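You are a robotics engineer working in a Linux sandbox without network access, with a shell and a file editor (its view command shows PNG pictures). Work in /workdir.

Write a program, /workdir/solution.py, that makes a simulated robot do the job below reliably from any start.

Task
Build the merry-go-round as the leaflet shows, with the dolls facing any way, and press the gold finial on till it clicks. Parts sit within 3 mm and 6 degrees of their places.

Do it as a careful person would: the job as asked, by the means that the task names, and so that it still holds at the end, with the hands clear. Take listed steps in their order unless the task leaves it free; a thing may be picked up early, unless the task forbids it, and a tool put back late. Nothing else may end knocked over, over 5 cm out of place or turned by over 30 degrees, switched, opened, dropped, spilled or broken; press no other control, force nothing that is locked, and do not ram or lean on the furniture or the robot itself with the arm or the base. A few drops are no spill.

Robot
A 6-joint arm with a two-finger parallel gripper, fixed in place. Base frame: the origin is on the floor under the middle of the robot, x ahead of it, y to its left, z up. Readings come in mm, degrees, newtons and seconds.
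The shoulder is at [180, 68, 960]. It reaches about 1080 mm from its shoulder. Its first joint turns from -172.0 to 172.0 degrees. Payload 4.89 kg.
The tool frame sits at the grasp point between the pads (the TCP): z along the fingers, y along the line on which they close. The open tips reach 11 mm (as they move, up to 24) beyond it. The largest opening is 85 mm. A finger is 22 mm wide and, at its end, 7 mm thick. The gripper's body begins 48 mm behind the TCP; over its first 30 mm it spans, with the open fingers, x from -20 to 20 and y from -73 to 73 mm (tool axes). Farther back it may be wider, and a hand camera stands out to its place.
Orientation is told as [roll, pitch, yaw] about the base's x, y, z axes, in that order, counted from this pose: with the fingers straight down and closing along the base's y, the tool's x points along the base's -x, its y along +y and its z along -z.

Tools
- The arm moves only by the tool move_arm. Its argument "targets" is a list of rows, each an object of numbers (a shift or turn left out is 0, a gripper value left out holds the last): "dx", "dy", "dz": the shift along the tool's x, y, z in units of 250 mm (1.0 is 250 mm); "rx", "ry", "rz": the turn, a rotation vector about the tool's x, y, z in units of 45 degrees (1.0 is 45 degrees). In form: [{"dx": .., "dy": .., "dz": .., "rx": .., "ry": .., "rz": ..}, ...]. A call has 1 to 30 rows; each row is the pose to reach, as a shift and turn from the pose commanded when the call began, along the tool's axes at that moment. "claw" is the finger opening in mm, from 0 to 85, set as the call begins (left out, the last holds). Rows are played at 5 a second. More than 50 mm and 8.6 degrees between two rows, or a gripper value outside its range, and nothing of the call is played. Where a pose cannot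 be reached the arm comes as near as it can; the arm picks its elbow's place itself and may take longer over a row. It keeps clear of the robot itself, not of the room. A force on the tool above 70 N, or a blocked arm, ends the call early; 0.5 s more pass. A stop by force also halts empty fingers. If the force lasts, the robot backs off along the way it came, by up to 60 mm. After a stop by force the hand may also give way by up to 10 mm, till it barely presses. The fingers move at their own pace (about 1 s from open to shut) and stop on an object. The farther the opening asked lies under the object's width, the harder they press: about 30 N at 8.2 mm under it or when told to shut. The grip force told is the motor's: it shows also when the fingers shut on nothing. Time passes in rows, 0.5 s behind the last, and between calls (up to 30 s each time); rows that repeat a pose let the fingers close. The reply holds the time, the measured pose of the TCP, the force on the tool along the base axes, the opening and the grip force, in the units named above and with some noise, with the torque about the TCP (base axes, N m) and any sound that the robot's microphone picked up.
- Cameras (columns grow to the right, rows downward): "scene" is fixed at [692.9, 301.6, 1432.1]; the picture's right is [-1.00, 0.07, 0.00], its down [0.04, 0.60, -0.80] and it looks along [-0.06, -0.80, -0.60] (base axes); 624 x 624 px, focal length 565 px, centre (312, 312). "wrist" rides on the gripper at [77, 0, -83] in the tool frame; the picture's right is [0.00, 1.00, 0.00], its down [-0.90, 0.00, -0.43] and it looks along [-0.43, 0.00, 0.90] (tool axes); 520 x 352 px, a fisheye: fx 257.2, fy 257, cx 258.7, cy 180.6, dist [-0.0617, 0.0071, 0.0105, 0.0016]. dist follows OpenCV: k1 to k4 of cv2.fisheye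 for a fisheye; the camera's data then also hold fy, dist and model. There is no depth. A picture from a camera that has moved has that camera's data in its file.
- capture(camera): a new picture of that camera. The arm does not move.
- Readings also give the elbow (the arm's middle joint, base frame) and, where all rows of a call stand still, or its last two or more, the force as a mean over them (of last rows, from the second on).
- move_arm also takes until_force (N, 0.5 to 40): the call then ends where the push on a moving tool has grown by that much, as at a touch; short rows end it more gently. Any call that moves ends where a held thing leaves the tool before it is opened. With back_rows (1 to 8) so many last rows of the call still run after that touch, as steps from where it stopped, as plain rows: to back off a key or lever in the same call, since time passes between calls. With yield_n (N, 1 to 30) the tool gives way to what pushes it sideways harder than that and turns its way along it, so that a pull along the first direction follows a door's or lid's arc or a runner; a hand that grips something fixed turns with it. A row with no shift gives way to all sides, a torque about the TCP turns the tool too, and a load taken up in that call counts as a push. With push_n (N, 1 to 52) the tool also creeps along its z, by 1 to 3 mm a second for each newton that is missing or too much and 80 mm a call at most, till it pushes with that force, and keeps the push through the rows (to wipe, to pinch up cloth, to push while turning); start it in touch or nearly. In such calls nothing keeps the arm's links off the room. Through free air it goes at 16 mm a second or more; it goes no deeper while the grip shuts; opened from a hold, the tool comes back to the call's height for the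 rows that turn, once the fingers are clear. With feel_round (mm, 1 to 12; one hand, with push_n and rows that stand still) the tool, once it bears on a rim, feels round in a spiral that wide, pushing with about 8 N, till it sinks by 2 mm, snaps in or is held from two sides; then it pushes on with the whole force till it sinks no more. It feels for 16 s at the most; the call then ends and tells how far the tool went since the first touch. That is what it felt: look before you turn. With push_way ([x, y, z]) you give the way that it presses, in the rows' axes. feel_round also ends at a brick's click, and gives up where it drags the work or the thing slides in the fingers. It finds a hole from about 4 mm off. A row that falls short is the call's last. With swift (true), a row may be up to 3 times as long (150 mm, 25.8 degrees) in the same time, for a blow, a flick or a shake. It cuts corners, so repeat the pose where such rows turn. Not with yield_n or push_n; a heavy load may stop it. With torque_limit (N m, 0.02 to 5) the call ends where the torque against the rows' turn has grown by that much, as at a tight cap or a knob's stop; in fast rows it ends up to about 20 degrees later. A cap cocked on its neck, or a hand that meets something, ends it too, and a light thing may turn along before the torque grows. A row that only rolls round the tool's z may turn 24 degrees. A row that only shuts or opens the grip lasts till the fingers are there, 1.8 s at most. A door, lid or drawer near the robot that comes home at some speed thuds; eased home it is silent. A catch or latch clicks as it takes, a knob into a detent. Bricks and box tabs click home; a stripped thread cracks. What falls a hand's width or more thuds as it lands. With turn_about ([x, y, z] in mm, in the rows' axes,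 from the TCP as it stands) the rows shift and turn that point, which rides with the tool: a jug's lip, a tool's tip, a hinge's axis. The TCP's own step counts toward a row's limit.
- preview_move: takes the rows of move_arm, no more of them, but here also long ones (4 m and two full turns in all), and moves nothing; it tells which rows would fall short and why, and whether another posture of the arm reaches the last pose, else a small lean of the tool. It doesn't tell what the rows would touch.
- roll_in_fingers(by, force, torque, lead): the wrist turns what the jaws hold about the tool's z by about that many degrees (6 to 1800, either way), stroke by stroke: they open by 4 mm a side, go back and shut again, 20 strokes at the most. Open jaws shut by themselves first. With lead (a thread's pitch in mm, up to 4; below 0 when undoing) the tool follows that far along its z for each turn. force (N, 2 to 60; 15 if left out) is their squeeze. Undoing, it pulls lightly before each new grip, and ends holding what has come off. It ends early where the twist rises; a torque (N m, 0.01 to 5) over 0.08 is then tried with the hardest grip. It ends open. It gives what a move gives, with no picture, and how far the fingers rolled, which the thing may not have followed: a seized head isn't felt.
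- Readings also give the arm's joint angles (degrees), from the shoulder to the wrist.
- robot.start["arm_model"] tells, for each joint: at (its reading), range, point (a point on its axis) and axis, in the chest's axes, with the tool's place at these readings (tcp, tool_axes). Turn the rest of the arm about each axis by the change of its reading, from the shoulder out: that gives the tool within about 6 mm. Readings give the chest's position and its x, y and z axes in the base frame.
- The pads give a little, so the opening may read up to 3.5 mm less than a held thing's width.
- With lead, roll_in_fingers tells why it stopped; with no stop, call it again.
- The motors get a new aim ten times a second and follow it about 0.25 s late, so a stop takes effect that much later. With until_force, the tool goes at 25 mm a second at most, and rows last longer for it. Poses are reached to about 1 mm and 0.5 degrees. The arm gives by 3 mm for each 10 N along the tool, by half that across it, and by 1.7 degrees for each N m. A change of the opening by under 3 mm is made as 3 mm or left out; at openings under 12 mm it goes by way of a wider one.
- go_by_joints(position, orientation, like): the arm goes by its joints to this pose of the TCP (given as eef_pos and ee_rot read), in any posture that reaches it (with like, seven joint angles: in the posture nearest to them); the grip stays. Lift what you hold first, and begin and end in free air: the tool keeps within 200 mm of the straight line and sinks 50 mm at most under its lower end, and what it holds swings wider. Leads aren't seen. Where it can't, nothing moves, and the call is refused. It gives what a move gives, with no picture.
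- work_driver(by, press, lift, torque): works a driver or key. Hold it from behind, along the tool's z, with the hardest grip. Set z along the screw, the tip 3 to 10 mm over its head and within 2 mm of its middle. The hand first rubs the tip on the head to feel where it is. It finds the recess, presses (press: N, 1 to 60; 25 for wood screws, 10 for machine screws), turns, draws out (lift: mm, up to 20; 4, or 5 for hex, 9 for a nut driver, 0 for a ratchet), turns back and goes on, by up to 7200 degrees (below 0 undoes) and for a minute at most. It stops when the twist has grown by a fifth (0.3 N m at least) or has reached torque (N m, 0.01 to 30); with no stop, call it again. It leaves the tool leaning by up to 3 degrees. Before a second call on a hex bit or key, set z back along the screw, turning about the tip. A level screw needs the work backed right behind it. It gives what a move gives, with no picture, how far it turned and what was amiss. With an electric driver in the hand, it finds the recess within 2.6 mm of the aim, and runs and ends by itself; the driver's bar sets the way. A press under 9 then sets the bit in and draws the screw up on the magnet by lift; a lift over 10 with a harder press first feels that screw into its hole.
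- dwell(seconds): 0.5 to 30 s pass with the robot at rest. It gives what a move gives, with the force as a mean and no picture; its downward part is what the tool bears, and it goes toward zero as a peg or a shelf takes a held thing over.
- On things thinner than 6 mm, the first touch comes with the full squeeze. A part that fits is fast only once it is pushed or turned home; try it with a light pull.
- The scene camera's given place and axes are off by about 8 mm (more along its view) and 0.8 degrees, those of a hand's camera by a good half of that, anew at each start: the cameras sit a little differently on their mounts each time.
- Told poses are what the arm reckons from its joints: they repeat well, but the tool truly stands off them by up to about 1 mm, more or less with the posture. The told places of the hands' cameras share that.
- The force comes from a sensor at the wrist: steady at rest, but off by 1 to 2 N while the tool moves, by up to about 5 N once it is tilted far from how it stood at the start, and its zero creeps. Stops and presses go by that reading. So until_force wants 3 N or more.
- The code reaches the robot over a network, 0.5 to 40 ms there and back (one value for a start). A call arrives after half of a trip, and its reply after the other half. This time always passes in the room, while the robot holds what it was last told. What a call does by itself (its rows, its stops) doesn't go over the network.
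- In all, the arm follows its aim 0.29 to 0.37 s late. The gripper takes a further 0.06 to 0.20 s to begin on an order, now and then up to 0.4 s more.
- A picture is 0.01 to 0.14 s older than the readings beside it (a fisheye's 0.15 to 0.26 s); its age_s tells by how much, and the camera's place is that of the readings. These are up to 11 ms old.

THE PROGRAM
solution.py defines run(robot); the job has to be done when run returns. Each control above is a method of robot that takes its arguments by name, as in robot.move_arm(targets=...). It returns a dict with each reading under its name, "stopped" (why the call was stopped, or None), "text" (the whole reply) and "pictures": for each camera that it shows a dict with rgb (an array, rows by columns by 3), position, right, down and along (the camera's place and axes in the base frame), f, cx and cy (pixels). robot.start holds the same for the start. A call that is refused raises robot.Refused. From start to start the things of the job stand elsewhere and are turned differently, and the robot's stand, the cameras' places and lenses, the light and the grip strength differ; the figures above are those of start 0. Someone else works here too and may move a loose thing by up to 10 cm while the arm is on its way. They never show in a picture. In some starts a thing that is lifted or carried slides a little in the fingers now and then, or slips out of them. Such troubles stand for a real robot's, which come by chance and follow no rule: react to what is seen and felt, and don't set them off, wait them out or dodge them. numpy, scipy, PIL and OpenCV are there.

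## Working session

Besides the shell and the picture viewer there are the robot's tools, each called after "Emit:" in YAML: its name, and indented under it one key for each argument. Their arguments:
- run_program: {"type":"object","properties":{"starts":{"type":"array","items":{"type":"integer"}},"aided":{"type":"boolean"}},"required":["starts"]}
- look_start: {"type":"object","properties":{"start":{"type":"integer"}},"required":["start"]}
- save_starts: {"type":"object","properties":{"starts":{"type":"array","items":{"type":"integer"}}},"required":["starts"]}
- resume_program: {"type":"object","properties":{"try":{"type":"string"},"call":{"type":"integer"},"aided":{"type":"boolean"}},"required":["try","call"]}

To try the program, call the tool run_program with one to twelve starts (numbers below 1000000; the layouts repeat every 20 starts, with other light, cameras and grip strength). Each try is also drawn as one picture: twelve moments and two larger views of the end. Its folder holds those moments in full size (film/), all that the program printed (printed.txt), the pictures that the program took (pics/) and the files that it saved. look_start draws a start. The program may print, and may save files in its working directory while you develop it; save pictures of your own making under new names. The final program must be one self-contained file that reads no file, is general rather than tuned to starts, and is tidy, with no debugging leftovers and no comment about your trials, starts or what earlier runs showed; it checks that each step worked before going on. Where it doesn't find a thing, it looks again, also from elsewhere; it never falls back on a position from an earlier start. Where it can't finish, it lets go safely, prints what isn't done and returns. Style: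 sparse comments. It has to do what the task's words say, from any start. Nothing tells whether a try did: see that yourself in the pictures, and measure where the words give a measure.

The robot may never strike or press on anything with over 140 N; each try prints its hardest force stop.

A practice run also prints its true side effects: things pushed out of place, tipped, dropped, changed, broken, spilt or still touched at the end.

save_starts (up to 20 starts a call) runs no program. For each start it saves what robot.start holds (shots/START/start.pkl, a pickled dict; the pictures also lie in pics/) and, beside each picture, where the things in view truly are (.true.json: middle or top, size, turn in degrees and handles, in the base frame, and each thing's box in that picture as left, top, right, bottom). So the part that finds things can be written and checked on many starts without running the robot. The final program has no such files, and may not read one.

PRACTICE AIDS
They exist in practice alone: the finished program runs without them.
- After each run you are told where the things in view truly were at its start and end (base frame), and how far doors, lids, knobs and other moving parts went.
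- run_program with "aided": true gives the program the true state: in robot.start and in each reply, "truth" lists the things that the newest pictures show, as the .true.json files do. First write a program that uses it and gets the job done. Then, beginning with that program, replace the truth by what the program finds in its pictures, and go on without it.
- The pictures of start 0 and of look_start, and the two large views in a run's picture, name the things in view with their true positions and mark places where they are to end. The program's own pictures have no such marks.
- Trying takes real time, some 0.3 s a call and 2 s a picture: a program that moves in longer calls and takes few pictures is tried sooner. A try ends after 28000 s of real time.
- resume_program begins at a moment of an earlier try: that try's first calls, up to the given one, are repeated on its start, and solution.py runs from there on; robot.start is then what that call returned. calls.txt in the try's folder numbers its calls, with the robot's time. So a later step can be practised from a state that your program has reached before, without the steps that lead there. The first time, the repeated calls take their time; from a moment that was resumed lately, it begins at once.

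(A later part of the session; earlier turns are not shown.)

```bash
cd /workdir && cat src/c_hand.py src/d_board.py src/f_room.py src/g_find.py
```

```text
# ---------------------------------------------------------------- the hand's shape

CAMERA_AT = np.array([77.0, 0.0, -83.0])


def tip_reach(gap):
    """How far the fingertips stand beyond the TCP at an opening."""
    return 11.0 + 0.93 * (np.sqrt(57.15 ** 2 - (gap / 2 - 4.9) ** 2) - 43.0)


def hand_boxes(gap, fingers_only=False, tip=None):
    tip, half = tip or tip_reach(gap), gap / 2
    boxes = []
    for low, high in (((-11, half, tip - 24), (11, half + 7.5, tip)),
                      ((-11, half, tip - 38), (11, half + 13, tip - 24)),
                      ((-15, half + 4, tip - 52), (15, half + 30, tip - 34)),
                      ((-19.5, half / 2 + 4, -62), (19.5, half / 2 + 52, tip - 48)),
                      ((-19.5, 0, -100), (19.5, half / 3 + 59, -58))):
        boxes += [(low, high), ((low[0], -high[1], low[2]), (high[0], -low[1], high[2]))]
    boxes.append(((-20, -38, -85), (20, 38, -48)))
    if not fingers_only:
        boxes += [((-53, -17, -118), (-30, 17, -83)), ((64, -13, -112), (94, 13, -80)), ((35, -7, -130), (70, 7, -103))]
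    return [(np.array(low, float), np.array(high, float)) for low, high in boxes]


def box_corners(low, high):
    return np.array([[x, y, z] for x in (low[0], high[0]) for y in (low[1], high[1]) for z in (low[2], high[2])])


@lru_cache(maxsize=64)
def hand_points(gap, closing_to):
    """Points on the fingers' ends and on the rest of the hand, in the tool's frame."""
    clouds = []
    for i, (low, high) in enumerate(hand_boxes(gap, tip=tip_reach(closing_to))):
        ticks = [np.linspace(a, b, 2 + int((b - a) / (4.5 if i < 4 else 9))) for a, b in zip(low, high)]
        points = np.stack(np.meshgrid(*ticks), -1).reshape(-1, 3)
        clouds.append(points[(np.isclose(points, low) | np.isclose(points, high)).any(1)])
    barrel = [37.5 * heading(a) - depth * UP for a in range(0, 360, 15) for depth in range(85, 201, 12)]
    return np.vstack(clouds[:4]), np.vstack(clouds[4:] + [barrel])
# ---------------------------------------------------------------- the board

BOARD_HALF = np.array([430.0, 170.0])
BOARD_THICK = 8.0
GRID_STEP = np.array([49.78, 49.35])


class Board:
    """The grey project board: u runs along it, v away from the robot."""

    def __init__(self, x):
        self.x = np.array(x, float)
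        self.centre, self.z, self.yaw = self.x[:3], self.x[2], self.x[3]
        self.axes = rot(UP * self.yaw)

    def world(self, local):
        return np.asarray(local, float) @ self.axes.T + self.centre

    def local(self, points):
        return (points - self.centre) @ self.axes

    def inset(self, points):
        """How far points lie inside the board's edge."""
        return (BOARD_HALF - np.abs(self.local(points)[..., :2])).min(-1)

    def floor(self, points):
        return np.where(self.inset(points) > 0, self.z, self.z - BOARD_THICK)


def outline_score(views, x, margin):
    along, across = np.linspace(-0.95, 0.95, 30), np.linspace(-0.9, 0.9, 20)
    edge = np.array([(a, s, 0, s) for s in (-1, 1) for a in along] + [(s, a, s, 0) for s in (-1, 1) for a in across])
    offsets = np.array([0.3, 0.65, 1.0, -0.3, -0.65, -1.0])[:, None, None] * margin
    flat = edge[:, :2] * BOARD_HALF + offsets * edge[:, 2:]
    points = Board(x).world(np.concatenate([flat, 0 * flat[..., :1]], -1))
    total = 0.0
    for view in views:
        uv = view.project(points)
        green = view.sample(view.colour("table"), uv)
        total += ((green[:3] - green[3:]) * view.shows(uv).all(0)).mean()
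    return total / len(views)


def fit_outline(views, x, margins):
    for margin in margins:
        start = x + np.vstack([np.zeros(4), np.diag([margin, margin, margin, margin / 8]) / 2])
        x = minimize(lambda y: -outline_score(views, y, margin), x, method="Nelder-Mead",
                     options=dict(initial_simplex=start, xatol=0.5, fatol=1e-3)).x
    return x, outline_score(views, x, margins[-1])


def board_in_scene(view):
    """A first estimate from the fixed camera, searched for round each teal patch."""
    count, _, stats, centres = cv2.connectedComponentsWithStats((view.colour("teal") > 0.5).astype(np.uint8))
    guesses = []
    for i in 1 + np.argsort(-stats[1:count, cv2.CC_STAT_AREA])[:3]:
        for z in np.arange(620.0, 900.0, 30.0):
            spot = view.on_level(centres[i], z + 15)
            for yaw in bearing(spot) - 90 + np.arange(-72.0, 73.0, 6.0):
                for back in (0.0, 45.0):
                    x = np.r_[(spot - heading(yaw + 90) * back)[:2], z, yaw]
                    guesses.append((outline_score([view], x, 60), tuple(x)))
    fits = [fit_outline([view], np.array(x), (50, 25)) for _, x in sorted(guesses)[-6:]]
    x, score = max(fits, key=lambda fit: fit[1], default=(None, 0.0))
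    return Board(x) if score > 0.35 else None


def grid_ridges(view, board, reach):
    """Points of the board's printed lines, with where the picture shows them."""
    between = np.array([0.28, 0.5, 0.72])
    cells = [(i, j + b, 0, 1) for i in range(-8, 9) for j in range(-3, 3) for b in between]
    cells += [(i + b, j, 1, 0) for i in range(-8, 8) for j in range(-3, 4) for b in between]
    cells = np.array(cells)
    local = np.c_[cells[:, :2] * GRID_STEP, np.zeros(len(cells))]
    tangent = np.c_[cells[:, 2:], np.zeros(len(cells))]
    normal = tangent[:, [1, 0, 2]]
    distance = np.linalg.norm(board.world(local) - view.p, axis=1)
    local, tangent, normal = (a[distance < 440] for a in (local, tangent, normal))
    steps = np.arange(-reach - 6, reach + 6.1, 0.5)
    strip = local[:, None, None] + normal[:, None, None] * steps[:, None] + tangent[:, None, None] * np.arange(-4.0, 5, 2)[:, None, None]
    uv = view.project(board.world(strip))
    light = np.log(view.sample(view.rgb, uv, cv2.INTER_CUBIC).mean((1, 3)).clip(5))
    usable = view.shows(uv).all(1) & (view.sample(view.colour("grey"), uv).mean(1) > 0.5)
    usable = ndi.minimum_filter1d(usable, 21, axis=1, mode="constant")
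    ridge = -ndi.gaussian_filter1d(light, 2.5, axis=1, order=2) * usable
    ridge *= np.abs(np.roll(light, 9, 1) - np.roll(light, -9, 1)) < 0.08
    rows, i = np.arange(len(local)), ridge[:, 1:-1].argmax(1) + 1
    a, b, c = ridge[rows, i - 1], ridge[rows, i], ridge[rows, i + 1]
    found = local + normal * (steps[i] + 0.25 * (a - c) / np.minimum(a - 2 * b + c, -1e-9))[:, None]
    at = view.project(board.world(found))
    across = unit(view.project(board.world(found + tangent)) - at)[:, ::-1] * [1, -1]
    keep = (b > 0.0012) & (a > 0) & (c > 0)
    return local[keep], at[keep], across[keep]


def calibrate(views, board, height=None):
    """Finds the hand camera's true mounting and the board's place from its grid."""
    x = np.r_[np.zeros(6), fit_outline(views, board.x, (40, 20))[0]]

    def level(y):
        return y if height is None else np.r_[y[:8], height, y[9]]

    for reach, scale in ((20, 4.0), (14, 2.0), (6, 0.7), (3, 0.3), (3, 0.3)):
        seen = [grid_ridges(view, Board(x[6:]), reach) for view in views]

        def misfit(y):
            frame, out = Board(level(y)[6:]), [y[:6] / [30, 30, 30, 3, 3, 3]]
            for view, (local, at, across) in zip(views, seen):
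                view.remount(y[:6])
                out.append(((view.project(frame.world(local)) - at) * across).sum(1))
            return np.concatenate(out)

        x = level(least_squares(misfit, x, loss="cauchy", f_scale=scale).x)
        errors = np.abs(misfit(x)[6:])
    return x[:6], Board(x[6:]), int((errors < 0.5).sum()), float(np.median(errors))




# ---------------------------------------------------------------- the things round the parts

LEAFLET = np.array([427.0, 306.0])


def leaflet_points(board, x, flat):
    axes = board.axes @ rot(UP * x[2]) @ rot([-x[3], 0, 0])
    return board.world([x[0], x[1], -BOARD_THICK]) + flat[..., :1] * axes[:, 0] + flat[..., 1:] * axes[:, 2]


def find_leaflet(views, board):
    """The leaflet's place along and behind the board, its turn and its tilt."""
    width, height = LEAFLET
    edge = np.array([(a * width, h, 0, s) for h, s in ((0, -1), (height, 1)) for a in np.linspace(-0.47, 0.47, 24)]
                    + [(s * width / 2, a * height, s, 0) for s in (-1, 1) for a in np.linspace(0.04, 0.96, 18)])

    def misfit(x, margin):
        offsets = np.array([0.3, 0.65, 1.0, -0.3, -0.65, -1.0])[:, None, None] * margin
        points, total = leaflet_points(board, x, edge[:, :2] + offsets * edge[:, 2:]), 0.0
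        for view in views:
            uv = view.project(points)
            paper = view.sample(view.colour("paper"), uv)
            total += ((paper[:3] - paper[3:]) * view.shows(uv).all(0)).mean()
        return total

    guesses = [(u, v, yaw, 33) for u in range(-200, 201, 40) for v in range(190, 320, 30) for yaw in range(-24, 25, 12)]
    x = np.array(min(guesses, key=lambda guess: misfit(guess, 35)), float)
    for margin in (24, 10):
        start = x + np.vstack([np.zeros(4), np.diag([4, 4, 1, 1]) * margin / 8])
        x = minimize(misfit, x, (margin,), method="Nelder-Mead", options=dict(initial_simplex=start, xatol=0.5, fatol=1e-3)).x
    return x


def leaflet_posts(board, x):
    flat = np.stack(np.meshgrid(np.linspace(-0.5, 0.5, 22), np.linspace(0.03, 1, 15)), -1).reshape(-1, 2) * LEAFLET
    points = leaflet_points(board, x - [0, 0, 0, 3], flat)
    back = leaflet_points(board, x + [0, 0, 0, 12], flat[-22:])
    back[:, 2] = points[-1, 2]
    return np.array([(px, py, 15.0, pz) for px, py, pz in np.vstack([points, back])])


def cloth_posts(views, board):
    u, v = np.meshgrid(np.arange(-760.0, 761, 14), np.arange(-300.0, 421, 14))
    points = board.world(np.stack([u, v, 0 * u - 3], -1))
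    pink, weight = votes(views, "pink", points)
    patch = ndi.binary_opening((pink > 0.4) & (weight > 0.2) & (board.inset(points) < 0), np.ones((2, 2)))
    depth = 14 * ndi.distance_transform_edt(ndi.binary_fill_holes(patch))
    return np.c_[points[depth > 0][:, :2], np.full((depth > 0).sum(), 10.0), board.z - BOARD_THICK + np.minimum(1.2 * depth[depth > 0], 85)]


def posts_of(part):
    """Upright cylinders (x, y, radius, top) that cover a part."""
    posts = []
    tilt = np.hypot(*part.axis[:2])
    for _, outline in part.shape.pieces:
        radii, heights = np.array(outline, float).T
        levels = np.linspace(heights[0], heights[-1], 2 + int(np.ptp(radii) / 6 + np.ptp(heights) * tilt / 6))
        for low, high in zip(levels, levels[1:]):
            radius = np.interp(np.linspace(low, high, 4), heights, radii).max()
            top = max(part.at(low)[2], part.at(high)[2]) + radius * tilt
            posts.append((*part.at((low + high) / 2)[:2], np.hypot(radius, tilt * (high - low) / 2), top))
    return np.array(posts)


def rack_posts(poles):
    """The bar that a row of poles stands in."""
    feet = np.array([pole.p for pole in poles])
    middle = feet.mean(0)
    along = np.linalg.svd(feet - middle)[2][0]
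    half = np.abs((feet - middle) @ along).max() + 12
    return np.array([(*(middle + s * along)[:2], 18.0, middle[2] + RACK_HEIGHT) for s in np.linspace(-half, half, 13)])


RACK_HEIGHT = 18.0


# ---------------------------------------------------------------- finding parts

KIT = {"plinth": 1, "canopy": 1, "deck": 1, "red tub": 2, "blue tub": 2, "column": 1, "green doll": 2,
       "yellow doll": 2, "finial": 1, "collar": 1, "ring": 1, "pole": 4}
CONVINCING, CERTAIN = 0.4, 0.7


class Ground:
    """What a part can rest on: the table, the board and the flat tops of the big parts."""

    def __init__(self, board, parts=()):
        self.board = board
        self.tops = [(part.p, part.shape.radius, part.at(part.shape.pieces[0][1][-1][1])[2])
                     for part in parts if part.kind in ("plinth", "deck")]

    def level(self, points):
        z = self.board.floor(points)
        for centre, radius, top in self.tops:
            z = np.where(np.linalg.norm(points[..., :2] - centre[:2], axis=-1) < radius, np.maximum(z, top), z)
        return z

    def settle(self, part):
        skin = part.world(np.vstack(part.shape.skins))
        return replace(part, p=part.p + UP * (self.level(skin) - skin[:, 2]).max())

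    def prior(self, part):
        """The pose in which a part of this stance would rest here."""
        middle, size = part.middle, max(part.shape.radius, part.shape.height / 2)
        uneven = np.ptp(self.level(middle + size * np.array([heading(a) for a in range(0, 360, 45)]))) > 1
        if part.stance == "lying":
            axis, slack = unit(part.axis * [1, 1, 0]), 10.0 if uneven or part.kind == "finial" else 2.0
            frame, spread = np.array([axis, np.cross(UP, axis), UP]).T, (10, 10, 1.5, 1, slack, 25)
        elif part.stance == "leaning":
            axis, frame, spread = self.leaning_axis(middle, part.shape.radius), np.eye(3), (10, 10, 1.5, 4, 4, 10)
        else:
            axis, frame, spread = UP, np.eye(3), (10, 10, 0.6, 0.6, 0.6, 10)
        R = swing(part.axis, axis) @ part.R
        likely = replace(part, p=middle - axis * part.shape.height / 2, R=R)
        if part.stance == "upright":
            return replace(likely, p=np.r_[likely.p[:2], self.level(likely.p * [1, 1, 0])]), frame, np.array(spread)
        height = self.settle(part).middle[2] - middle[2]
        return replace(likely, p=likely.p + UP * height), frame, np.array(spread)

    def leaning_axis(self, middle, radius):
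        local = self.board.local(middle)[:2]
        beyond = np.abs(local) - BOARD_HALF
        side = beyond.argmax()
        tilt = np.arctan2(BOARD_THICK, max(beyond[side] - 3, 0) + 0.93 * radius)
        return UP * np.cos(tilt) + self.board.axes[:, side] * np.sign(local[side]) * np.sin(tilt)


def guesses_at(kind, spot, lying, ground):
    shape = SHAPES[kind]

    def guess(axis, stance):
        return ground.settle(Part(kind, spot - axis * shape.height / 2, swing(UP, axis), stance=stance))

    if lying:
        return [guess(heading(a), "lying") for a in np.arange(0, 180 if shape.reversible else 360, 20 if kind == "pole" else 30)]
    inset = ground.board.inset(spot)
    found = []
    if not -shape.radius + 4 < inset < -4:
        found.append(Part(kind, np.r_[spot[:2], ground.level(spot)], np.eye(3), sunk=RACK_HEIGHT * (kind == "pole")))
    if -shape.radius - 8 < inset < 4:
        found.append(guess(ground.leaning_axis(spot, shape.radius), "leaning"))
    return found


def spots_of(kind, lying, views, ground, cells, free):
    """The places where the views agree best on a part's colour."""
    shape = SHAPES[kind]
    body = shape.pieces[0][1][-1][1]
    heights = [shape.radius] if lying else [0.8 * body] if body < 30 else np.array([0.3, 0.6, 0.95]) * body
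    colour = "red" if kind == "canopy" else shape.colour
    cells = cells * [1, 1, 0] + ground.level(cells)[..., None] * UP
    layers = [votes(views, colour, cells + UP * height) for height in heights]
    share = np.float32(np.mean([mean * ramp(weight, 0.05, 0.3) for mean, weight in layers], axis=0))
    step = np.linalg.norm((cells[0, 1] - cells[0, 0])[:2])
    extent = max(shape.radius, shape.height / 2) if lying else shape.radius
    span = np.arange(-int(extent / step) - 3, int(extent / step) + 4) * step
    distance = np.hypot(span, span[:, None])
    disc = ramp(distance, shape.radius + step / 2, shape.radius - step / 2)
    border = (distance > extent + step / 2) * (distance <= span[-1])
    match = cv2.filter2D(share, -1, np.float32(disc / disc.sum() - 0.8 * border / border.sum()))
    if lying:
        match = ndi.gaussian_filter(match, shape.height / 8 / step)
    match *= free
    peaks = np.argwhere((match == ndi.maximum_filter(match, 2 * int(max(shape.radius, 12) / step) + 1)) & (match > 0.1))
    return [(match[i, j], cells[i, j], lying) for i, j in peaks]


def fit_loose(part, views, ground, others, reaches=(8, 6, 4, 3, 2)):
    if part.shape.radius > 30:
        part = refine(part, views, ground.prior, (20, 14, 8), others)
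    if part.shape.marks and part.stance != "lying":
        part = read_turn(part, views)
    part = refine(part, views, ground.prior, reaches, others)
    tilt = 90 - abs(90 - angle_between(part.axis, UP))
    stance = "upright" if tilt < 5 else "leaning" if tilt < 55 and part.stance == "leaning" else "lying"
    if stance != part.stance:
        part = refine(replace(part, stance=stance), views, ground.prior, reaches[-3:], others)
    return part


def showing(views, point, count=4):
    seen = [view for view in views if view.shows(view.project(point[None]))[0]]
    return sorted(seen, key=lambda view: np.linalg.norm(view.p - point))[:count]


def in_sight(view, part, others):
    """Whether a view shows most of a part, near enough to judge by."""
    points = part.world(np.vstack(part.shape.skins))[::3]
    shown = view.shows(view.project(points))
    for other in others:
        if np.linalg.norm(other.middle - view.p) < np.linalg.norm(part.middle - view.p) and other.at(other.shape.height)[2] > part.middle[2]:
            flat, hulls = outlines(other, view.p)
            for hull, _ in hulls:
                shown &= ~inside(hull, flat(points))
    return shown.mean() > 0.8 and np.linalg.norm(part.middle - view.p) < 420


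def overlap(a, b):
    """Whether two parts claim the same room."""
    if min(a.shape.radius, b.shape.radius) < 30 < max(a.shape.radius, b.shape.radius):
        big, small = (a, b) if a.shape.radius > 30 else (b, a)
        return big.kind == "canopy" and apart(big.p, small.middle) < big.shape.radius + 3
    lines = [np.array([part.at(h) for h in np.linspace(0.15, 0.85, 7) * part.shape.height]) for part in (a, b)]
    return np.linalg.norm(lines[0][:, None] - lines[1], axis=-1).min() < 0.75 * (a.shape.radius + b.shape.radius)


def find_parts(wanted, views, board, known, blocked, centre=None, reach=160.0):
    """Finds up to wanted[kind] parts beside the known ones, on the whole table or round a centre."""
    half = BOARD_HALF + 130 if centre is None else np.array([reach, reach])
    u, v = np.meshgrid(np.arange(-half[0], half[0], 3.0), np.arange(-half[1], half[1], 3.0))
    cells = np.stack([u, v, 0 * u], -1) @ board.axes.T + (board.centre if centre is None else centre)
    green = votes(views, "table", cells * [1, 1, 0] + (board.z - BOARD_THICK) * UP)[0]
    on_table = ndi.gaussian_filter(np.maximum(green, board.inset(cells) > 0), 8) > 0.35
    found = []

    def supported(part):
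        ends = np.array([part.p, part.at(part.shape.height)])
        return on_table.ravel()[np.linalg.norm(cells.reshape(-1, 1, 3)[..., :2] - ends[:, :2], axis=-1).argmin(0)].all()

    for group in (("plinth", "canopy", "deck"), ("red tub", "blue tub", "collar", "green doll"), ("column", "yellow doll", "finial"), ("ring", "pole")):
        others = list(known) + found
        ground = Ground(board, others if group[0] != "plinth" else ())
        free = on_table.copy()
        for x, y, radius, _ in np.vstack([blocked] + [posts_of(part) for part in others if part.kind not in ("plinth", "deck")]):
            free &= (cells[..., 0] - x) ** 2 + (cells[..., 1] - y) ** 2 > radius ** 2
        fits = []
        for kind in (kind for kind in group if wanted[kind] > 0):
            stances = (False,) if SHAPES[kind].radius > 1.2 * SHAPES[kind].height else (False, True)
            spots = [spot for lying in stances for spot in spots_of(kind, lying, views, ground, cells, free)]
            tries = 0
            for _, spot, lying in sorted(spots, key=lambda entry: -entry[0]):
                sure = [fit for fit in fits if fit.score > CERTAIN]
                if tries > 9 + wanted[kind] or sum(fit.kind == kind for fit in sure) >= wanted[kind]:
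                    break
                if not any(apart(fit.middle, spot) < max(fit.shape.radius + 5, 14) for fit in sure):
                    near, tries = showing(views, spot + 10 * UP), tries + 1
                    rough = [refine(guess, near[:2], ground.prior, (9, 5), others) for guess in guesses_at(kind, spot, lying, ground)]
                    rough = sorted(rough, key=lambda fit: -fit.score)[:2]
                    fine = [fit_loose(guess, near, ground, others) for guess in rough]
                    fits += sorted(fine, key=lambda fit: -fit.score)[:1]
        for fit in sorted(fits, key=lambda fit: -fit.score):
            missing = wanted[fit.kind] > sum(part.kind == fit.kind for part in found)
            if missing and fit.score > CONVINCING and supported(fit) and not any(overlap(fit, part) for part in list(known) + found):
                found.append(fit)
    return found
```

```bash
cd /workdir && cat src/h_arm.py src/i_grip.py
```

```text
# ---------------------------------------------------------------- the arm

WRIST_BACK, LINK_RADIUS = 242.0, 58.0
CLEAR_OF_ITSELF = np.array([[-112, -180, 0, -180, 12, -180], [180, 180, 180, 245, 151, 180]])[..., None]


def yaw_of(R):
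    return np.degrees(np.arctan2(-R[..., 0, 1], R[..., 1, 1]))


class Chain:
    """The arm's joints: which poses it reaches, and where its links are then."""

    def __init__(self, start):
        model = start["arm_model"]
        origin, axes = np.array(start["chest position"]), np.array(start["chest axes"]).T
        used = np.linalg.norm(model["axis"], axis=1) > 0.5
        self.rest, self.limits = np.array(model["at"])[used], np.array(model["range"])[used]
        self.limits = np.clip(self.limits, *CLEAR_OF_ITSELF)
        self.points = np.array(model["point"])[used] @ axes.T + origin
        self.axes = unit(np.array(model["axis"])[used]) @ axes.T
        self.tcp, self.tool = axes @ model["tcp"] + origin, axes @ np.array(model["tool_axes"]).T

    def forward(self, q):
        R, t = np.tile(np.eye(3), (len(q), 1, 1)), np.zeros((len(q), 3))
        points, axes = [], []
        for j in range(6):
            points.append(R @ self.points[j] + t)
            axes.append(R @ self.axes[j])
            turn = rot(axes[j] * (q[:, j:j + 1] - self.rest[j]))
            R, t = turn @ R, np.einsum("nij,nj->ni", turn, t - points[j]) + points[j]
        return R @ self.tcp + t, R @ self.tool, np.stack(points, 1), np.stack(axes, 1)

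    def solve(self, poses):
        """For each pose: the joint angles, the degrees left to the nearest limit (below 0 if out of reach), the links."""
        p, R = np.array([pose[0] for pose in poses]), np.array([pose[1] for pose in poses])
        q = np.tile(self.rest, (len(p), 1))
        swivel = wrap(bearing((p - WRIST_BACK * R[:, :, 2] - self.points[0]).T) - bearing(self.tcp - self.points[0]))
        q[:, 0] += swivel
        q[:, 5] += swivel - yaw_of(R) + yaw_of(self.tool)
        for _ in range(14):
            at, turned, points, axes = self.forward(q)
            error = np.c_[(p - at) / 300, np.radians(turn_of(R @ turned.transpose(0, 2, 1)))]
            J = np.concatenate([np.cross(axes, at[:, None] - points) / 300, axes], 2)
            step = np.degrees(np.linalg.solve(J @ J.transpose(0, 2, 1) + 1e-4 * np.eye(6), J @ error[..., None])[..., 0])
            q += step / np.maximum(1, np.abs(step).max(1, keepdims=True) / 25)
            q[:, 2] = np.maximum(q[:, 2], 4)
        q[:, 5] = wrap(q[:, 5])
        spare = np.minimum(q - self.limits[:, 0], self.limits[:, 1] - q).min(1) - 8
        wrist = p - WRIST_BACK * R[:, :, 2]
        spare = np.minimum(spare, (np.linalg.norm((wrist - self.points[0])[:, :2], axis=1) - 270) / 3)
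        forearm = [points[:, 3] + share * (points[:, 2] - points[:, 3]) for share in (0, 0.15, 0.3, 0.5)]
        links = np.stack([wrist, (wrist + points[:, 4]) / 2, points[:, 4], (points[:, 4] + points[:, 3]) / 2] + forearm, 1)
        return q, np.where(np.linalg.norm(error, axis=1) < 0.004, spare, -90.0), links

    def ceiling(self, pose):
        """How high the tool can rise straight from a pose."""
        rises = np.arange(0.0, 400, 15)
        spare = self.solve([(pose[0] + UP * rise, pose[1]) for rise in rises])[1]
        return pose[0][2] + rises[np.argmax(np.r_[spare[1:], -1] <= 0)]


class Arm:
    """Plays poses as rows and keeps the pose last commanded."""

    def __init__(self, robot):
        self.robot, self.chain, self.heard = robot, Chain(robot.start), ""
        self.read(robot.start)
        self.aim, self.mishaps = self.pose, []

    def dislike(self, pose):
        """A cost for poses like those in which something went wrong."""
        return sum(12.0 for p, R in self.mishaps if apart(p, pose[0]) < 50 and np.linalg.norm(turn_of(R.T @ pose[1])) < 28)

    def read(self, reply):
        self.heard += str(reply.get("heard", ""))
        self.reply, self.gap, self.force = reply, reply["finger_gap"], np.array(reply["contact_force"], float)
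        self.pose = (np.array(reply["eef_pos"], float), Rotation.from_euler("xyz", reply["ee_rot"], degrees=True).as_matrix() @ DOWNWARD)

    def play(self, poses, **options):
        """Returns why the motion was stopped, or None."""
        for first in range(0, len(poses), 30):
            p0, R0 = self.aim
            rows = [dict(zip(("dx", "dy", "dz", "rx", "ry", "rz"), np.r_[R0.T @ (p - p0) / 250, turn_of(R0.T @ R) / 45].tolist()))
                    for p, R in poses[first:first + 30]]
            try:
                self.read(self.robot.move_arm(targets=rows, **options))
            except self.robot.Refused as refusal:
                raise Trouble(f"the arm refused a move: {refusal}")
            self.aim = poses[first:first + 30][-1]
            stopped = self.reply["stopped"] or ("out of reach" if "out of reach" in self.reply["text"] else None)
            if stopped or "push_n" in options or "yield_n" in options:
                self.aim = self.pose
            if stopped:
                return stopped
        return None

    def go(self, poses, **options):
        stopped = self.play(poses, **options)
        if stopped:
            raise Trouble(f"a move was {stopped}")

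    def line(self, p, R=None, step=40.0):
        """Poses on the straight way to a near pose."""
        p0, R0 = self.aim
        turn = np.zeros(3) if R is None else turn_of(R @ R0.T)
        count = 1 + int(max(np.linalg.norm(p - p0) / step, np.linalg.norm(turn) / 8))
        return [(p0 + (p - p0) * share, rot(turn * share) @ R0) for share in np.arange(1, count + 1) / count]

    def shift(self, by, step=40.0, **options):
        return self.play(self.line(self.aim[0] + by, step=step), **options)

    def set_claw(self, opening):
        self.play([self.aim], claw=float(np.clip(opening, 0, 85)))
        for _ in range(3):
            before = self.gap
            self.play([self.aim])
            if abs(self.gap - before) < 0.3:
                break

    def sweep(self, start, end, level=False):
        """Poses from start to end, turned the way that the last joint allows.

        With level, the lean turns along with the yaw, which keeps a held part level; without, the wrist goes straighter.
        """
        (p0, R0), (p1, R1) = start, end
        q = self.chain.solve([start, end])[0]
        leans = [turn_of(swing(-UP, R[:, 2])) for R in (R0, R1)]
        yaws = [yaw_of(rot(-lean) @ R) for lean, R in zip(leans, (R0, R1))]
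        rolled = (q[1, 0] - q[1, 5]) - (q[0, 0] - q[0, 5])
        yaw = rolled + wrap(yaws[1] - yaws[0] - rolled)
        change = rot(-UP * yaw * level) @ leans[1] - leans[0]
        count = 1 + int(max(np.linalg.norm(p1 - p0) / 42, np.hypot(yaw, np.linalg.norm(change)) / 7.5))
        while True:
            poses = [(p0 + (p1 - p0) * t, rot(rot(UP * yaw * t * level) @ (leans[0] + change * t)) @ attitude(yaws[0] + yaw * t))
                     for t in np.linspace(0, 1, count + 1)]
            if max(np.linalg.norm(turn_of(a[1].T @ b[1])) for a, b in zip(poses, poses[1:])) < 8.2:
                return poses
            count += 1


def subdivided(poses, count):
    return [(p + (q - p) * share, rot(turn_of(S @ R.T) * share) @ R)
            for (p, R), (q, S) in zip(poses, poses[1:]) for share in np.arange(count) / count] + poses[-1:]


def distance_to(points, posts, board):
    """How near points come to the posts or the floor."""
    nearest = (points[:, 2] - board.floor(points)).min()
    low, high = points.min(0), points.max(0)
    posts = posts[(posts[:, 3] > low[2] - 30) & (np.maximum(low[:2] - posts[:, :2], posts[:, :2] - high[:2]).max(1) < posts[:, 2] + 30 + LINK_RADIUS)]
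    if len(posts):
        points = points[points[:, 2] < posts[:, 3].max() + 30]
        side = np.hypot(points[:, :1] - posts[:, 0], points[:, 1:2] - posts[:, 1]) - posts[:, 2]
        nearest = min(nearest, np.hypot(side.clip(0), (points[:, 2:] - posts[:, 3]).clip(0)).min())
    return nearest


def gap_beside(points, posts, board):
    """The sideways room that points have; none if they touch the floor."""
    if (points[:, 2] - board.floor(points)).min() < 0.4:
        return -1.0
    posts = posts[(posts[:, 3] > points[:, 2].min() - 0.4) & (np.linalg.norm(posts[:, :2] - points[0, :2], axis=1) < posts[:, 2] + 130)]
    side = np.hypot(points[:, :1] - posts[:, 0], points[:, 1:2] - posts[:, 1]) - posts[:, 2]
    return np.where(points[:, 2:] < posts[:, 3] + 0.4, side, 30.0).min(initial=30.0)


def body_room(pose, body, links, posts, board):
    return min(distance_to(body @ pose[1].T + pose[0], posts, board), distance_to(links - UP * LINK_RADIUS, posts + [0, 0, LINK_RADIUS, 0], board) + 4)


# ---------------------------------------------------------------- choosing grips

LIFT = 72.0


@dataclass
class Hold:
    """How a kind is gripped: on this radius between two heights, the pads no lower than lowest, by leans in order of liking."""
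    radius: float
    zone: tuple
    lowest: float
    leans: tuple


ANY_LEAN = (0, 15, -15, 30, 45, -30, 56, -40, -50, 64)
SLIM_LEAN = (0, 15, -15, -30, 58, 24, -40, 66, -50, 50, 40)
LYING_LEAN = (90, 70, 110, 55, 125, 40, 140)
HOLDS = {
    "ring": Hold(20, (1, 8), 1.0, (54, 58, -40)),
    "deck": Hold(15, (17, 32), 17.2, (50, 55, -40)),
    "column": Hold(15, (15, 50), 12, (58, 52, 64, -40, 45, -50)),
    "red tub": Hold(20, (9, 22), 9, ANY_LEAN),
    "blue tub": Hold(20, (9, 22), 9, ANY_LEAN),
    "yellow doll": Hold(11, (13, 25), 13, SLIM_LEAN),
    "green doll": Hold(11, (13, 25), 13, SLIM_LEAN),
    "pole": Hold(5, (35, 65), 35, SLIM_LEAN),
    "canopy": Hold(16, (38, 50), 38.2, ANY_LEAN),
    "collar": Hold(14, (1, 10), 1.0, ANY_LEAN),
    "finial": Hold(13.2, (8, 15), 0.0, (72, 64, 78, 55, 45, -45, -55)),
}


@dataclass
class Grip:
    """A planned grip: the tool's pose, the opening to come with, the part in the tool's frame and the last joint's angle."""
    pose: tuple
    opening: float
    held: Part
    roll: float
    cost: float


def seat_in_pads(kind, lean, down, drop):
    """Where the part's foot lies in the tool's frame; the pads end at most drop under the zone's middle, along down."""
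    hold = HOLDS[kind]
    tip, axis = tip_reach(2 * hold.radius), attitude(0, lean)[2]
    middle = np.mean(hold.zone)
    x, z = np.meshgrid(np.arange(-16, 16.1, 0.5), np.arange(tip - 30, tip + 4, 0.5))
    spots = np.stack([x.ravel(), 0 * x.ravel(), z.ravel()], 1)
    corners = np.array([[-11, 0, tip], [11, 0, tip]])[:, None] - spots
    allowed = ((corners @ -axis).max(0) <= middle - hold.lowest) & ((corners @ down).max(0) <= drop)
    line = spots[:, None] + (np.linspace(*hold.zone, 15) - middle)[:, None] * axis
    depth = np.minimum(11 - np.abs(line[..., 0]), np.minimum(tip - line[..., 2], line[..., 2] - tip + 36))
    merit = np.sqrt(depth.clip(0, 9)).mean(1) * allowed
    return (spots[merit.argmax()] - middle * axis, merit.max()) if merit.max() > 0.5 else (None, 0.0)


def tool_for(held, goal):
    R = goal.R @ held.R.T
    return goal.p - R @ held.p, R


def squared(held):
    """A held part, spun about its axis till its y lies along the pads' line."""
    x = unit(np.cross([0, 1, 0], held.axis))
    return replace(held, R=np.array([x, np.cross(held.axis, x), held.axis]).T)


def turned(part, step):
    turns = [rot(UP * turn) for turn in np.arange(0, 360, step)]
    return [replace(part, p=part.middle + R @ (part.p - part.middle), R=R @ part.R) for R in turns]


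def rate(chain, poses, helds, lift, rooms, posts, board, slack=0.0):
    """Grips for those poses where the hand fits with one of these rooms round the part, and can rise by lift."""
    width, posts = 2 * HOLDS[helds[0].kind].radius, posts - [0, 0, slack, slack]
    angles, spares, links = chain.solve(poses)
    above = chain.solve([(p + UP * lift, R) for p, R in poses])[1]
    spares = np.where(above > 0, np.minimum(spares, above + 5), -1)
    grips = []
    for i in np.flatnonzero(spares > 0):
        options = []
        for opening in width + np.array(rooms):
            fingers, body = hand_points(opening, width)
            beside = gap_beside(fingers @ poses[i][1].T + poses[i][0], posts, board)
            room = body_room(poses[i], body, links[i], posts, board) if beside > 1.5 else 0.0
            if room > 3.5 and distance_to(body @ poses[i][1].T + poses[i][0], posts_of(helds[i].carried(*poses[i])), board) > 3.5 - slack:
                cost = 30 * np.exp(-beside / 3) + 30 * np.exp(-room / 6) + 8 * np.exp(-spares[i] / 8) + 0.3 * (width + rooms[0] - opening)
                options.append(Grip(poses[i], opening, helds[i], angles[i, 5], cost))
                if beside > (opening - width) / 2 - 2:
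                    break
        grips += sorted(options, key=lambda grip: grip.cost)[:1]
    return grips


def picks_of(chain, part, lean, posts, ground):
    """The ways to take a part by one lean between the tool and the part's axis."""
    hold, shape = HOLDS[part.kind], part.shape
    ends = [part] + [replace(part, p=part.at(shape.height), R=part.R @ rot([180, 0, 0]))] * shape.reversible
    poses, helds, extras = [], [], []
    for end in ends:
        lying = part.stance == "lying"
        if lying:
            frame = rot(UP * bearing(end.axis)) @ rot([0, angle_between(end.axis, UP), 0])
            spins = [side + roll for side in (0, 180) for roll in (0, -15, 15, -30, 30)]
        elif shape.period:
            frame, spins = end.R, shape.marks[4] + np.arange(0, 360, 30)
        else:
            frame, spins = swing(UP, end.axis), np.arange(0, 360, 10)
        for spin in spins:
            R = frame @ rot(UP * spin) @ attitude(0, lean)
            if R[2, 2] < -0.3:
                centre = end.at(np.mean(hold.zone))
                sides = centre + np.outer([-1, 1], R[:, 1]) * (hold.radius + 7)
                drop = (sides[:, 2] - np.maximum(ground.level(sides), ground.level(centre) if lying else -np.inf)).min() - 1.0
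                foot, merit = seat_in_pads(part.kind, lean, -R[2], drop)
                if foot is not None:
                    poses.append((end.p - R @ foot, R))
                    held = replace(end.within(*poses[-1]), sunk=0.0)
                    helds.append(held if shape.period and not lying else squared(held))
                    extras.append(25 * abs(R[2, 1]) + 3 * (3 - merit))
    grips = rate(chain, poses, helds, LIFT, (18, 10), posts, ground.board) if poses else []
    return [replace(grip, cost=grip.cost + extras[helds.index(grip.held)]) for grip in grips]


def places_for(chain, held, goals, posts, board, slack=0.0):
    """The ways to set a held part down in one of these poses."""
    lift = max(board.z + AXLE_TOP + 20 - goals[0].p[2], 50)
    return rate(chain, [tool_for(held, goal) for goal in goals], [held] * len(goals), lift, (7,), posts, board, slack)


def plan_grip(arm, part, goals, leans, posts, ground):
    """The best way to take a part such that it can be set down in one of the goals, or None."""
    best = None
    for rank, lean in enumerate(leans):
        if best and best.cost < 2.0 * rank + 4:
            break
        picks = [replace(grip, cost=grip.cost + 2.0 * rank + arm.dislike(grip.pose) + np.linalg.norm(turn_of(grip.pose[1] @ arm.aim[1].T)) / 30)
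                 for grip in picks_of(arm.chain, part, lean, posts, ground)]
        known = {}
        for grip in sorted(picks, key=lambda grip: grip.cost)[:10]:
            if best and best.cost < grip.cost:
                break
            key = (*grip.held.p.round(1), *grip.held.R[:, 0].round(2))
            if key not in known:
                known[key] = places_for(arm.chain, grip.held, goals, posts, ground.board)
            total = grip.cost + min((place.cost + abs(place.roll - grip.roll) / 60 for place in known[key]), default=np.inf)
            if total < (best.cost if best else np.inf):
                best = replace(grip, cost=total)
    return best
```

```bash
cd /workdir && cat src/j_cell.py src/k_hands.py
```

```text
# ---------------------------------------------------------------- looking and moving

# Camera places (u, v, height) over the board with the tool's yaw from the board's and its lean.
SURVEY = ((-330, -90, 312, 90, 10), (-170, -60, 332, 0, 30), (0, -130, 342, 90, 0), (0, -20, 330, 90, -15),
          (170, -60, 332, 180, 30), (330, -90, 312, 90, 10), (250, -50, 292, 35, -15))


class Cell:
    """The robot with what it knows of the table."""

    def __init__(self, robot):
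        self.robot, self.arm = robot, Arm(robot)
        wrist, (p, R) = View(robot.start["pictures"]["wrist"]), self.arm.pose
        self.camera = (R.T @ (wrist.told_p - p), R.T @ wrist.told_R)
        self.mount, self.grey, self.board = np.zeros(6), np.full(3, 110.0), None
        self.loose, self.built, self.held = [], [], None
        self.fixtures = self.rack = np.zeros((0, 4))

    def look(self):
        picture = self.robot.capture(camera="wrist")["pictures"]["wrist"]
        told = View(picture)
        R = told.told_R @ self.camera[1].T
        view = View(picture, self.mount, (told.told_p - R @ self.camera[0], R), self.arm.gap)
        view.balance(self.board, self.grey)
        self.grey = view.grey
        return view

    def others(self, part=None):
        return [other for other in self.loose + self.built if other is not part]

    def posts(self, without=(), extra=()):
        parts = [part for part in self.others() + list(extra) if part not in without]
        return np.vstack([self.fixtures, self.rack] + [posts_of(part) for part in parts])

    def ground(self, part=None):
        return Ground(self.board, self.others(part))

    def blanket(self, height):
        return np.array([[*self.board.centre[:2], 900.0, self.board.z + height]])

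    def route(self, pose, opening):
        """The poses across that join the way up from here with the way down to a pose, clear of everything."""
        arm = self.arm
        posts = np.vstack([self.posts(), self.blanket(50 if apart(arm.aim[0], pose[0]) > 40 else -20)])
        fingers, body = hand_points(round(opening), round(min(opening, arm.gap)))
        between = [self.held.world(skin)[::2] for skin in self.held.shape.skins] if self.held else [fingers[::6] * [1, 0.5, 1], fingers[::6] * [1, 0, 1]]
        cloud = np.vstack([fingers[::3], body[::2]] + between)
        cramped = max(arm.chain.solve([arm.aim])[1][0], -20)

        def free(poses):
            for dense in (poses, subdivided(poses, 4)):
                _, spare, links = arm.chain.solve(dense)
                needed = 6.0 if len(poses) < 3 else 10.0
                if spare.min() < min(-0.9, cramped - 1) or any(body_room(step, cloud, link, posts, self.board) < needed for step, link in zip(dense, links)):
                    return False
            return True

        def join(start, end, rises):
            for heights in rises:
                ends = [(np.r_[p[:2], max(p[2], height)], R) for (p, R), height in zip((start, end), heights)]
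                for level in (True, False) if self.held else (False,):
                    across = arm.sweep(*ends, level)
                    if free(across):
                        return across
            return None

        ceilings = [arm.chain.ceiling(end) for end in (arm.aim, pose)]
        heights = np.arange(min(arm.aim[0][2], pose[0][2], self.board.z + 330), self.board.z + 340, 18)
        across = join(arm.aim, pose, [np.minimum(height, ceilings) for height in heights])
        if across:
            return across
        outward = unit(((arm.aim[0] + pose[0]) / 2 - arm.chain.points[0]) * [1, 1, 0])
        for out, height, lean in ((640, 250, 0), (700, 300, 20), (560, 330, 0)):
            for yaw in (yaw_of(arm.aim[1]), yaw_of(pose[1]), bearing(outward)):
                via = (np.r_[(arm.chain.points[0] + outward * out)[:2], self.board.z + height], rot(np.cross(outward, UP) * lean) @ attitude(yaw))
                first = join(arm.aim, via, [(min(height, ceilings[0]), 0) for height in heights[::2]])
                second = first and join(via, pose, [(0, min(height, ceilings[1])) for height in heights[::2]])
                if second:
                    return first + second
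        raise Trouble("there is no free way to the next pose")

    def travel(self, pose, claw=None):
        arm = self.arm
        options = {} if claw is None else {"claw": claw}
        top, *across = self.route(pose, max(arm.gap, claw or 0))
        if top[0][2] > arm.aim[0][2] + 0.5:
            arm.go(arm.line(top[0], step=35))
        if across[-1][0][2] > pose[0][2] + 0.5:
            arm.go(across, **options)
            across, options = arm.line(*pose, step=30), {}
        arm.go(across + [pose] * 2, **options)

    def room_at(self, pose):
        """The room round the wide open hand; none where it can't get."""
        _, spare, links = self.arm.chain.solve([pose])
        return body_room(pose, np.vstack(hand_points(85, 0))[::2], links[0], self.posts(), self.board) if spare[0] > 0 else 0.0

    def look_from(self, eye, yaw, lean):
        R = attitude(yaw, lean)
        self.travel((eye - R @ self.camera[0], R), None if self.held else 85)
        return self.look()

    def look_at(self, point, earlier=(), distance=270.0):
        """A view of a point from a new side."""
        options = []
        for yaw in range(0, 360, 30):
            for lean in (0, -12, 50):
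                R = attitude(yaw, lean)
                eye = point - distance * (R @ self.camera[1])[:, 2]
                novelty = min([angle_between(eye - point, view.p - point) for view in earlier] + [40])
                options.append((np.linalg.norm(turn_of(R @ self.arm.aim[1].T)) - 12 * novelty, (eye - R @ self.camera[0], R), (eye, yaw, lean)))
        options.sort(key=lambda option: option[0])
        for _, pose, place in options:
            if self.room_at(pose) > 20:
                return self.look_from(*place)
        raise Trouble("there is no place to look from")

    def overview(self):
        return [self.look_from(self.board.world([u, v, height]), self.board.yaw + yaw, lean) for u, v, height, yaw, lean in SURVEY]

    def free_spots(self, radius, near, without=()):
        """Places on the board with this much room round them, the nearest first."""
        u, v = np.meshgrid(np.arange(-380.0, 381, 10), np.arange(-130.0, 111, 10))
        spots, posts = self.board.world(np.stack([u, v, 0 * u], -1).reshape(-1, 3)), self.posts(without)
        room = np.minimum((np.linalg.norm(spots[:, None, :2] - posts[:, :2], axis=-1) - posts[:, 2]).min(1), self.board.inset(spots) + 25)
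        return spots[np.argsort(np.linalg.norm(spots - near, axis=1) + 30 * (radius - room).clip(0))]

    def touch_board(self):
        """The board's height as the shut fingertips feel it, or None."""
        arm = self.arm
        spot = self.free_spots(45, self.board.world([0, -100, 0]))[0]
        self.travel((spot + UP * (tip_reach(0) + 62), attitude(self.board.yaw + 90)), claw=0)
        touched = arm.shift(-52 * UP, step=5, until_force=6) or arm.shift(-18 * UP, step=1.5, until_force=4)
        height = arm.pose[0][2] - tip_reach(0)
        arm.shift(60 * UP)
        return height if touched and abs(height - self.board.z) < 4 else None

    def survey(self):
        """Finds the board, the hand camera's mounting, the things to keep clear of and the parts."""
        scene = View(self.robot.start["pictures"]["scene"])
        for shift in ([0, 0, 60], [0, 120, 0], None):
            self.board = board_in_scene(scene)
            if self.board:
                break
            if shift is None:
                raise Stuck("the project board is not to be seen")
            self.arm.shift(np.array(shift, float))
            scene = View(self.robot.capture(camera="scene")["pictures"]["scene"])
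        for _ in range(3):
            self.fixtures = self.blanket(AXLE_TOP + 5)
            views = self.overview()
            mount, self.board, agreeing, error = calibrate(views, self.board)
            say("calibration", agreeing, error, self.board.x)
            if agreeing > 300 and error < 0.45:
                break
        else:
            raise Stuck("the board's grid is not to be seen")
        for view in views + [scene]:
            view.balance(self.board, self.grey)
        self.fixtures = np.vstack([leaflet_posts(self.board, find_leaflet(views + [scene], self.board)), cloth_posts(views, self.board)])
        self.loose = find_parts(KIT, views, self.board, [], self.fixtures)
        self.note_rack()
        height = self.touch_board()
        self.mount, self.board, _, _ = calibrate(views, self.board, height)
        say("board", self.board.x, "felt", height); say("mount", self.mount)
        self.loose = [self.refit(part, views) for part in self.loose]

    def note_rack(self):
        poles = [part for part in self.loose if part.sunk and part.score > CONVINCING]
        if len(poles) == KIT["pole"] or (poles and not len(self.rack)):
            self.rack = rack_posts(poles)

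    def refit(self, part, views, reaches=(8, 6, 4, 3, 2)):
        return fit_loose(part, showing(views, part.middle), self.ground(part), self.others(part), reaches)

    def missing(self):
        """How many parts of each kind are not known for sure to be somewhere."""
        known = self.built + [part for part in self.loose if part.score > CONVINCING] + [self.held] * bool(self.held)
        return {kind: count - sum(part.kind == kind for part in known) for kind, count in KIT.items()}

    def take_stock(self, views, centre=None, reach=170.0, wanted=None):
        """Checks the loose parts that the views show and finds those that are missing, round a centre or anywhere."""
        for i, part in enumerate(self.loose):
            near = [view for view in views if part is wanted or in_sight(view, part, self.others(part))]
            if near and (centre is None or apart(part.middle, centre) < reach):
                fit = self.refit(part, near)
                say("   stock", part.kind, part.p, "->", fit.p, round(fit.score, 2))
                if fit.score > CONVINCING:
                    self.loose[i] = fit
                elif fit.score < 0.25 or part is wanted:
                    self.loose[i] = replace(part, score=0.0)
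        if any(count > 0 for count in self.missing().values()):
            sure = self.built + [part for part in self.loose if part.score > CONVINCING]
            for part in find_parts(self.missing(), views, self.board, sure, self.fixtures, centre, reach):
                doubted = [old for old in self.loose if old.kind == part.kind and old.score <= CONVINCING]
                if doubted:
                    self.loose.remove(min(doubted, key=lambda old: apart(old.p, part.p)))
                self.loose.append(part)
                say("   found", part.kind, part.stance, part.p, round(part.score, 2))
            self.note_rack()

    def search(self, kind, centre):
        """Looks for the missing parts of a kind, first round a place and then all over the table."""
        views = []
        for _ in range(3 if centre is not None else 0):
            views.append(self.look_at(np.r_[centre[:2], self.board.z], views))
            self.take_stock(views, centre, 220)
            if self.missing()[kind] <= 0:
                return
        self.take_stock(views + self.overview())
        for u, v in ((-300, 170), (300, 170), (0, 130), (-430, 0), (430, 0), (-250, -200), (250, -200), (0, -200)):
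            if self.missing()[kind] <= 0:
                return
            spot, views = self.board.world([u, v, 0]), []
            for _ in range(2):
                views.append(self.look_at(spot, views, 300))
            self.take_stock(views, spot, 220)


# ---------------------------------------------------------------- taking and setting down

def fit_held(guess, view, doubt=0.0):
    """How well a view agrees with a guess at the held part's pose, and that pose as measured."""
    likely, across = guess.carried(*view.tool), view.tool[1][:, 1]
    frame = np.array([np.cross(across, likely.axis), across, likely.axis]).T
    rise, tilt = (0.3, 0.4) if likely.stance == "upright" and not doubt else (0.6, 1.5)
    fit = refine(likely, [view], around(likely, (0.7, 0.25, rise), (0.3, tilt, 5), frame), (5, 3, 2, 2))
    off = frame.T @ (fit.middle - likely.middle)
    return fit.score - doubt - 0.06 * (off[0] ** 2 + off[2] ** 2) - 0.01 * angle_between(fit.axis, likely.axis) ** 2, fit.within(*view.tool)


def slides_of(held, down):
    """Poses into which a part may have sagged and swung between the pads."""
    pads = UP * 8
    return [replace(held, p=pads + R @ (held.p - pads) + way * down, R=R @ held.R)
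            for way in (0, 2.5, 5, 7.5) for R in (rot([0, angle, 0]) for angle in np.arange(-13.5, 14, 4.5))]


class Handler(Cell):
    """Takes loose parts, keeps track of them in the fingers and sets them down."""

    def __init__(self, robot):
        super().__init__(robot)
        self.gripped, self.downs, self.slides = None, [], Counter()

    def planner(self, goals, leans):
        def plan(part, without=()):
            return plan_grip(self.arm, part, goals, leans, self.posts([part, *without]), self.ground(part))
        return plan

    def resting_poses(self, part):
        """Lists of poses in which a part could wait on a free piece of the board, the better list first."""
        shape = part.shape
        size = max(shape.radius, shape.height / 2)
        spots = self.free_spots(size + (15 if size > 60 else 50), self.board.world([0.5 * self.board.local(part.p)[0], -80, 0]), [part])
        spot = next(spot for spot in spots if apart(spot, self.built[0].p) > 130 + size)
        upright = Part(part.kind, spot, np.eye(3), 1.0)
        lying = Part(part.kind, spot + [-shape.height / 2, 0, shape.radius], rot([0, 90, 0]), 1.0, "lying")
        flipped = replace(lying, R=lying.R @ rot(UP * 180))
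        lists = [turned(upright, 15)] + [turned(lying, 30) + turned(flipped, 30)] * int(shape.radius < 1.2 * shape.height)
        return lists[::-1] if part.kind in ("pole", "finial") else lists

    def way_to_shift(self, part):
        """A planner and its grip that bring a part to a better place, or None."""
        for goals in self.resting_poses(part):
            plan = self.planner(goals, LYING_LEAN if part.stance == "lying" else ANY_LEAN + (72, -60))
            grip = plan(part)
            if grip:
                return plan, grip
        return None

    def holding(self):
        return abs(self.arm.gap + 0.8 - 2 * HOLDS[self.held.kind].radius) < 3.2

    def grasp(self, part, plan, grip):
        """Looks at a part from close by and lifts it; tells whether it did."""
        arm = self.arm
        hover = (grip.pose[0] + UP * LIFT, grip.pose[1])
        self.travel(hover, claw=85 if self.room_at(hover) > 6 else grip.opening)
        view = self.look()
        self.take_stock([view], part.middle, wanted=part)
        near = [seen for seen in self.loose if seen.kind == part.kind and seen.score > CONVINCING and apart(seen.middle, part.middle) < 15]
        if not near:
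            if self.missing()[part.kind] > 0:
                self.search(part.kind, part.middle)
            return False
        part = near[0]
        if part.stance == "upright":
            part.R = swing(part.axis, UP * np.sign(part.axis[2])) @ part.R
        grip = plan(part)
        if not grip or np.linalg.norm(turn_of(grip.pose[1] @ hover[1].T)) > 32:
            return False
        say("pick", part.kind, part.stance, part.p, "s", part.score, "cost", grip.cost, hb(grip.held))
        as_seen = Part(part.kind, *view.tool).within(*arm.pose)
        self.travel((grip.pose[0] + UP * LIFT, grip.pose[1]), claw=grip.opening)
        pose = (grip.pose[0] - (arm.pose[0] - arm.aim[0]), grip.pose[1])
        stopped = arm.play(arm.line(*pose, step=5) + [pose], until_force=8)
        if not stopped:
            arm.set_claw(2 * HOLDS[part.kind].radius - 9)
            tool = as_seen.carried(*arm.pose)
            held = grip.held.carried(*grip.pose).within(tool.p, tool.R)
            self.held = self.gripped = replace(held, p=held.p * [1, 0, 1], R=swing(held.axis, held.axis * [1, 0, 1]) @ held.R)
        if stopped or not self.holding():
            self.held = None
            arm.set_claw(grip.opening)
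            arm.shift(UP * LIFT, step=15)
            raise Trouble("the hand met something on its way down" if stopped else "the fingers did not close on it")
        self.loose.remove(part)
        self.downs = []
        arm.go(arm.line(arm.aim[0] + UP * 24, step=8) + [(arm.aim[0] + UP * rise, arm.aim[1]) for rise in (40, 56, LIFT, LIFT)])
        self.sight_held(self.look())
        return True

    def sight_held(self, view):
        """Measures the part in the fingers; a small one that has slid is to be gripped anew."""
        if not self.holding():
            raise Trouble("it is no longer in the fingers")
        down = unit(-view.tool[1][2] * [1, 0, 1])
        self.downs += [down] * all(angle_between(down, earlier) > 20 for earlier in self.downs)
        fits = [fit_held(self.gripped, view)]
        if fits[0][0] < 0.65:
            fits += [fit_held(guess, view, 0.18) for down in self.downs for guess in slides_of(self.gripped, down)]
        merit, self.held = max(fits, key=lambda fit: fit[0])
        say("held", hb(self.gripped), "| firm", hb(fits[0][1]), round(fits[0][0], 2), "| best", hb(self.held), round(merit, 2), "| true", true_held(self, view))
        if self.held.kind == "column" and self.held.stance == "lying":
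            self.held = read_turn(self.held.carried(*view.tool), [view]).within(*view.tool)
        if merit > fits[0][0]:
            say("SLID")
            self.gripped = self.held
            self.slides[self.held.kind] += 1
            if self.held.shape.radius < 30 and self.slides[self.held.kind] < 3:
                raise Trouble("it has slid in the fingers")

    def place_for(self, goals):
        """The handiest tool pose that brings the held part into one of the goals, or None."""
        held = self.held if self.held.shape.period and goals[0].stance != "lying" else squared(self.held)
        roll = self.arm.chain.solve([self.arm.aim])[0][0, 5]
        for slack in (0.0, 2.5):
            places = places_for(self.arm.chain, held, goals, self.posts(), self.board, slack)
            if places:
                return min(places, key=lambda place: place.cost + self.arm.dislike(place.pose) + abs(place.roll - roll) / 60).pose
        return None

    def release(self, rise):
        arm = self.arm
        arm.set_claw(2 * HOLDS[self.held.kind].radius + 7)
        self.held = None
        arm.go(arm.line(arm.aim[0] + UP * min(rise, arm.chain.ceiling(arm.aim) - arm.aim[0][2]), step=15))

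    def set_down(self):
        """Sets the held part down on a free piece of the board."""
        arm = self.arm
        for above in (0.0, 4.0, 10.0, 20.0):
            for goals in self.resting_poses(self.held.carried(*arm.pose)):
                place = self.place_for([replace(goal, p=goal.p + UP * above) for goal in goals])
                if place:
                    self.travel((place[0] + UP * 40, place[1]))
                    if not arm.shift(-UP * 30, step=5, until_force=6):
                        arm.shift(-UP * 16, step=1.5, until_force=4)
                    if not self.holding():
                        raise Trouble("it is no longer in the fingers")
                    part = replace(self.held.carried(*arm.pose), score=1.0, stance=goals[0].stance)
                    self.loose.append(self.ground().settle(part))
                    return self.release(LIFT)
        raise Stuck(f"there is no place to set the {self.held.kind} down")
```

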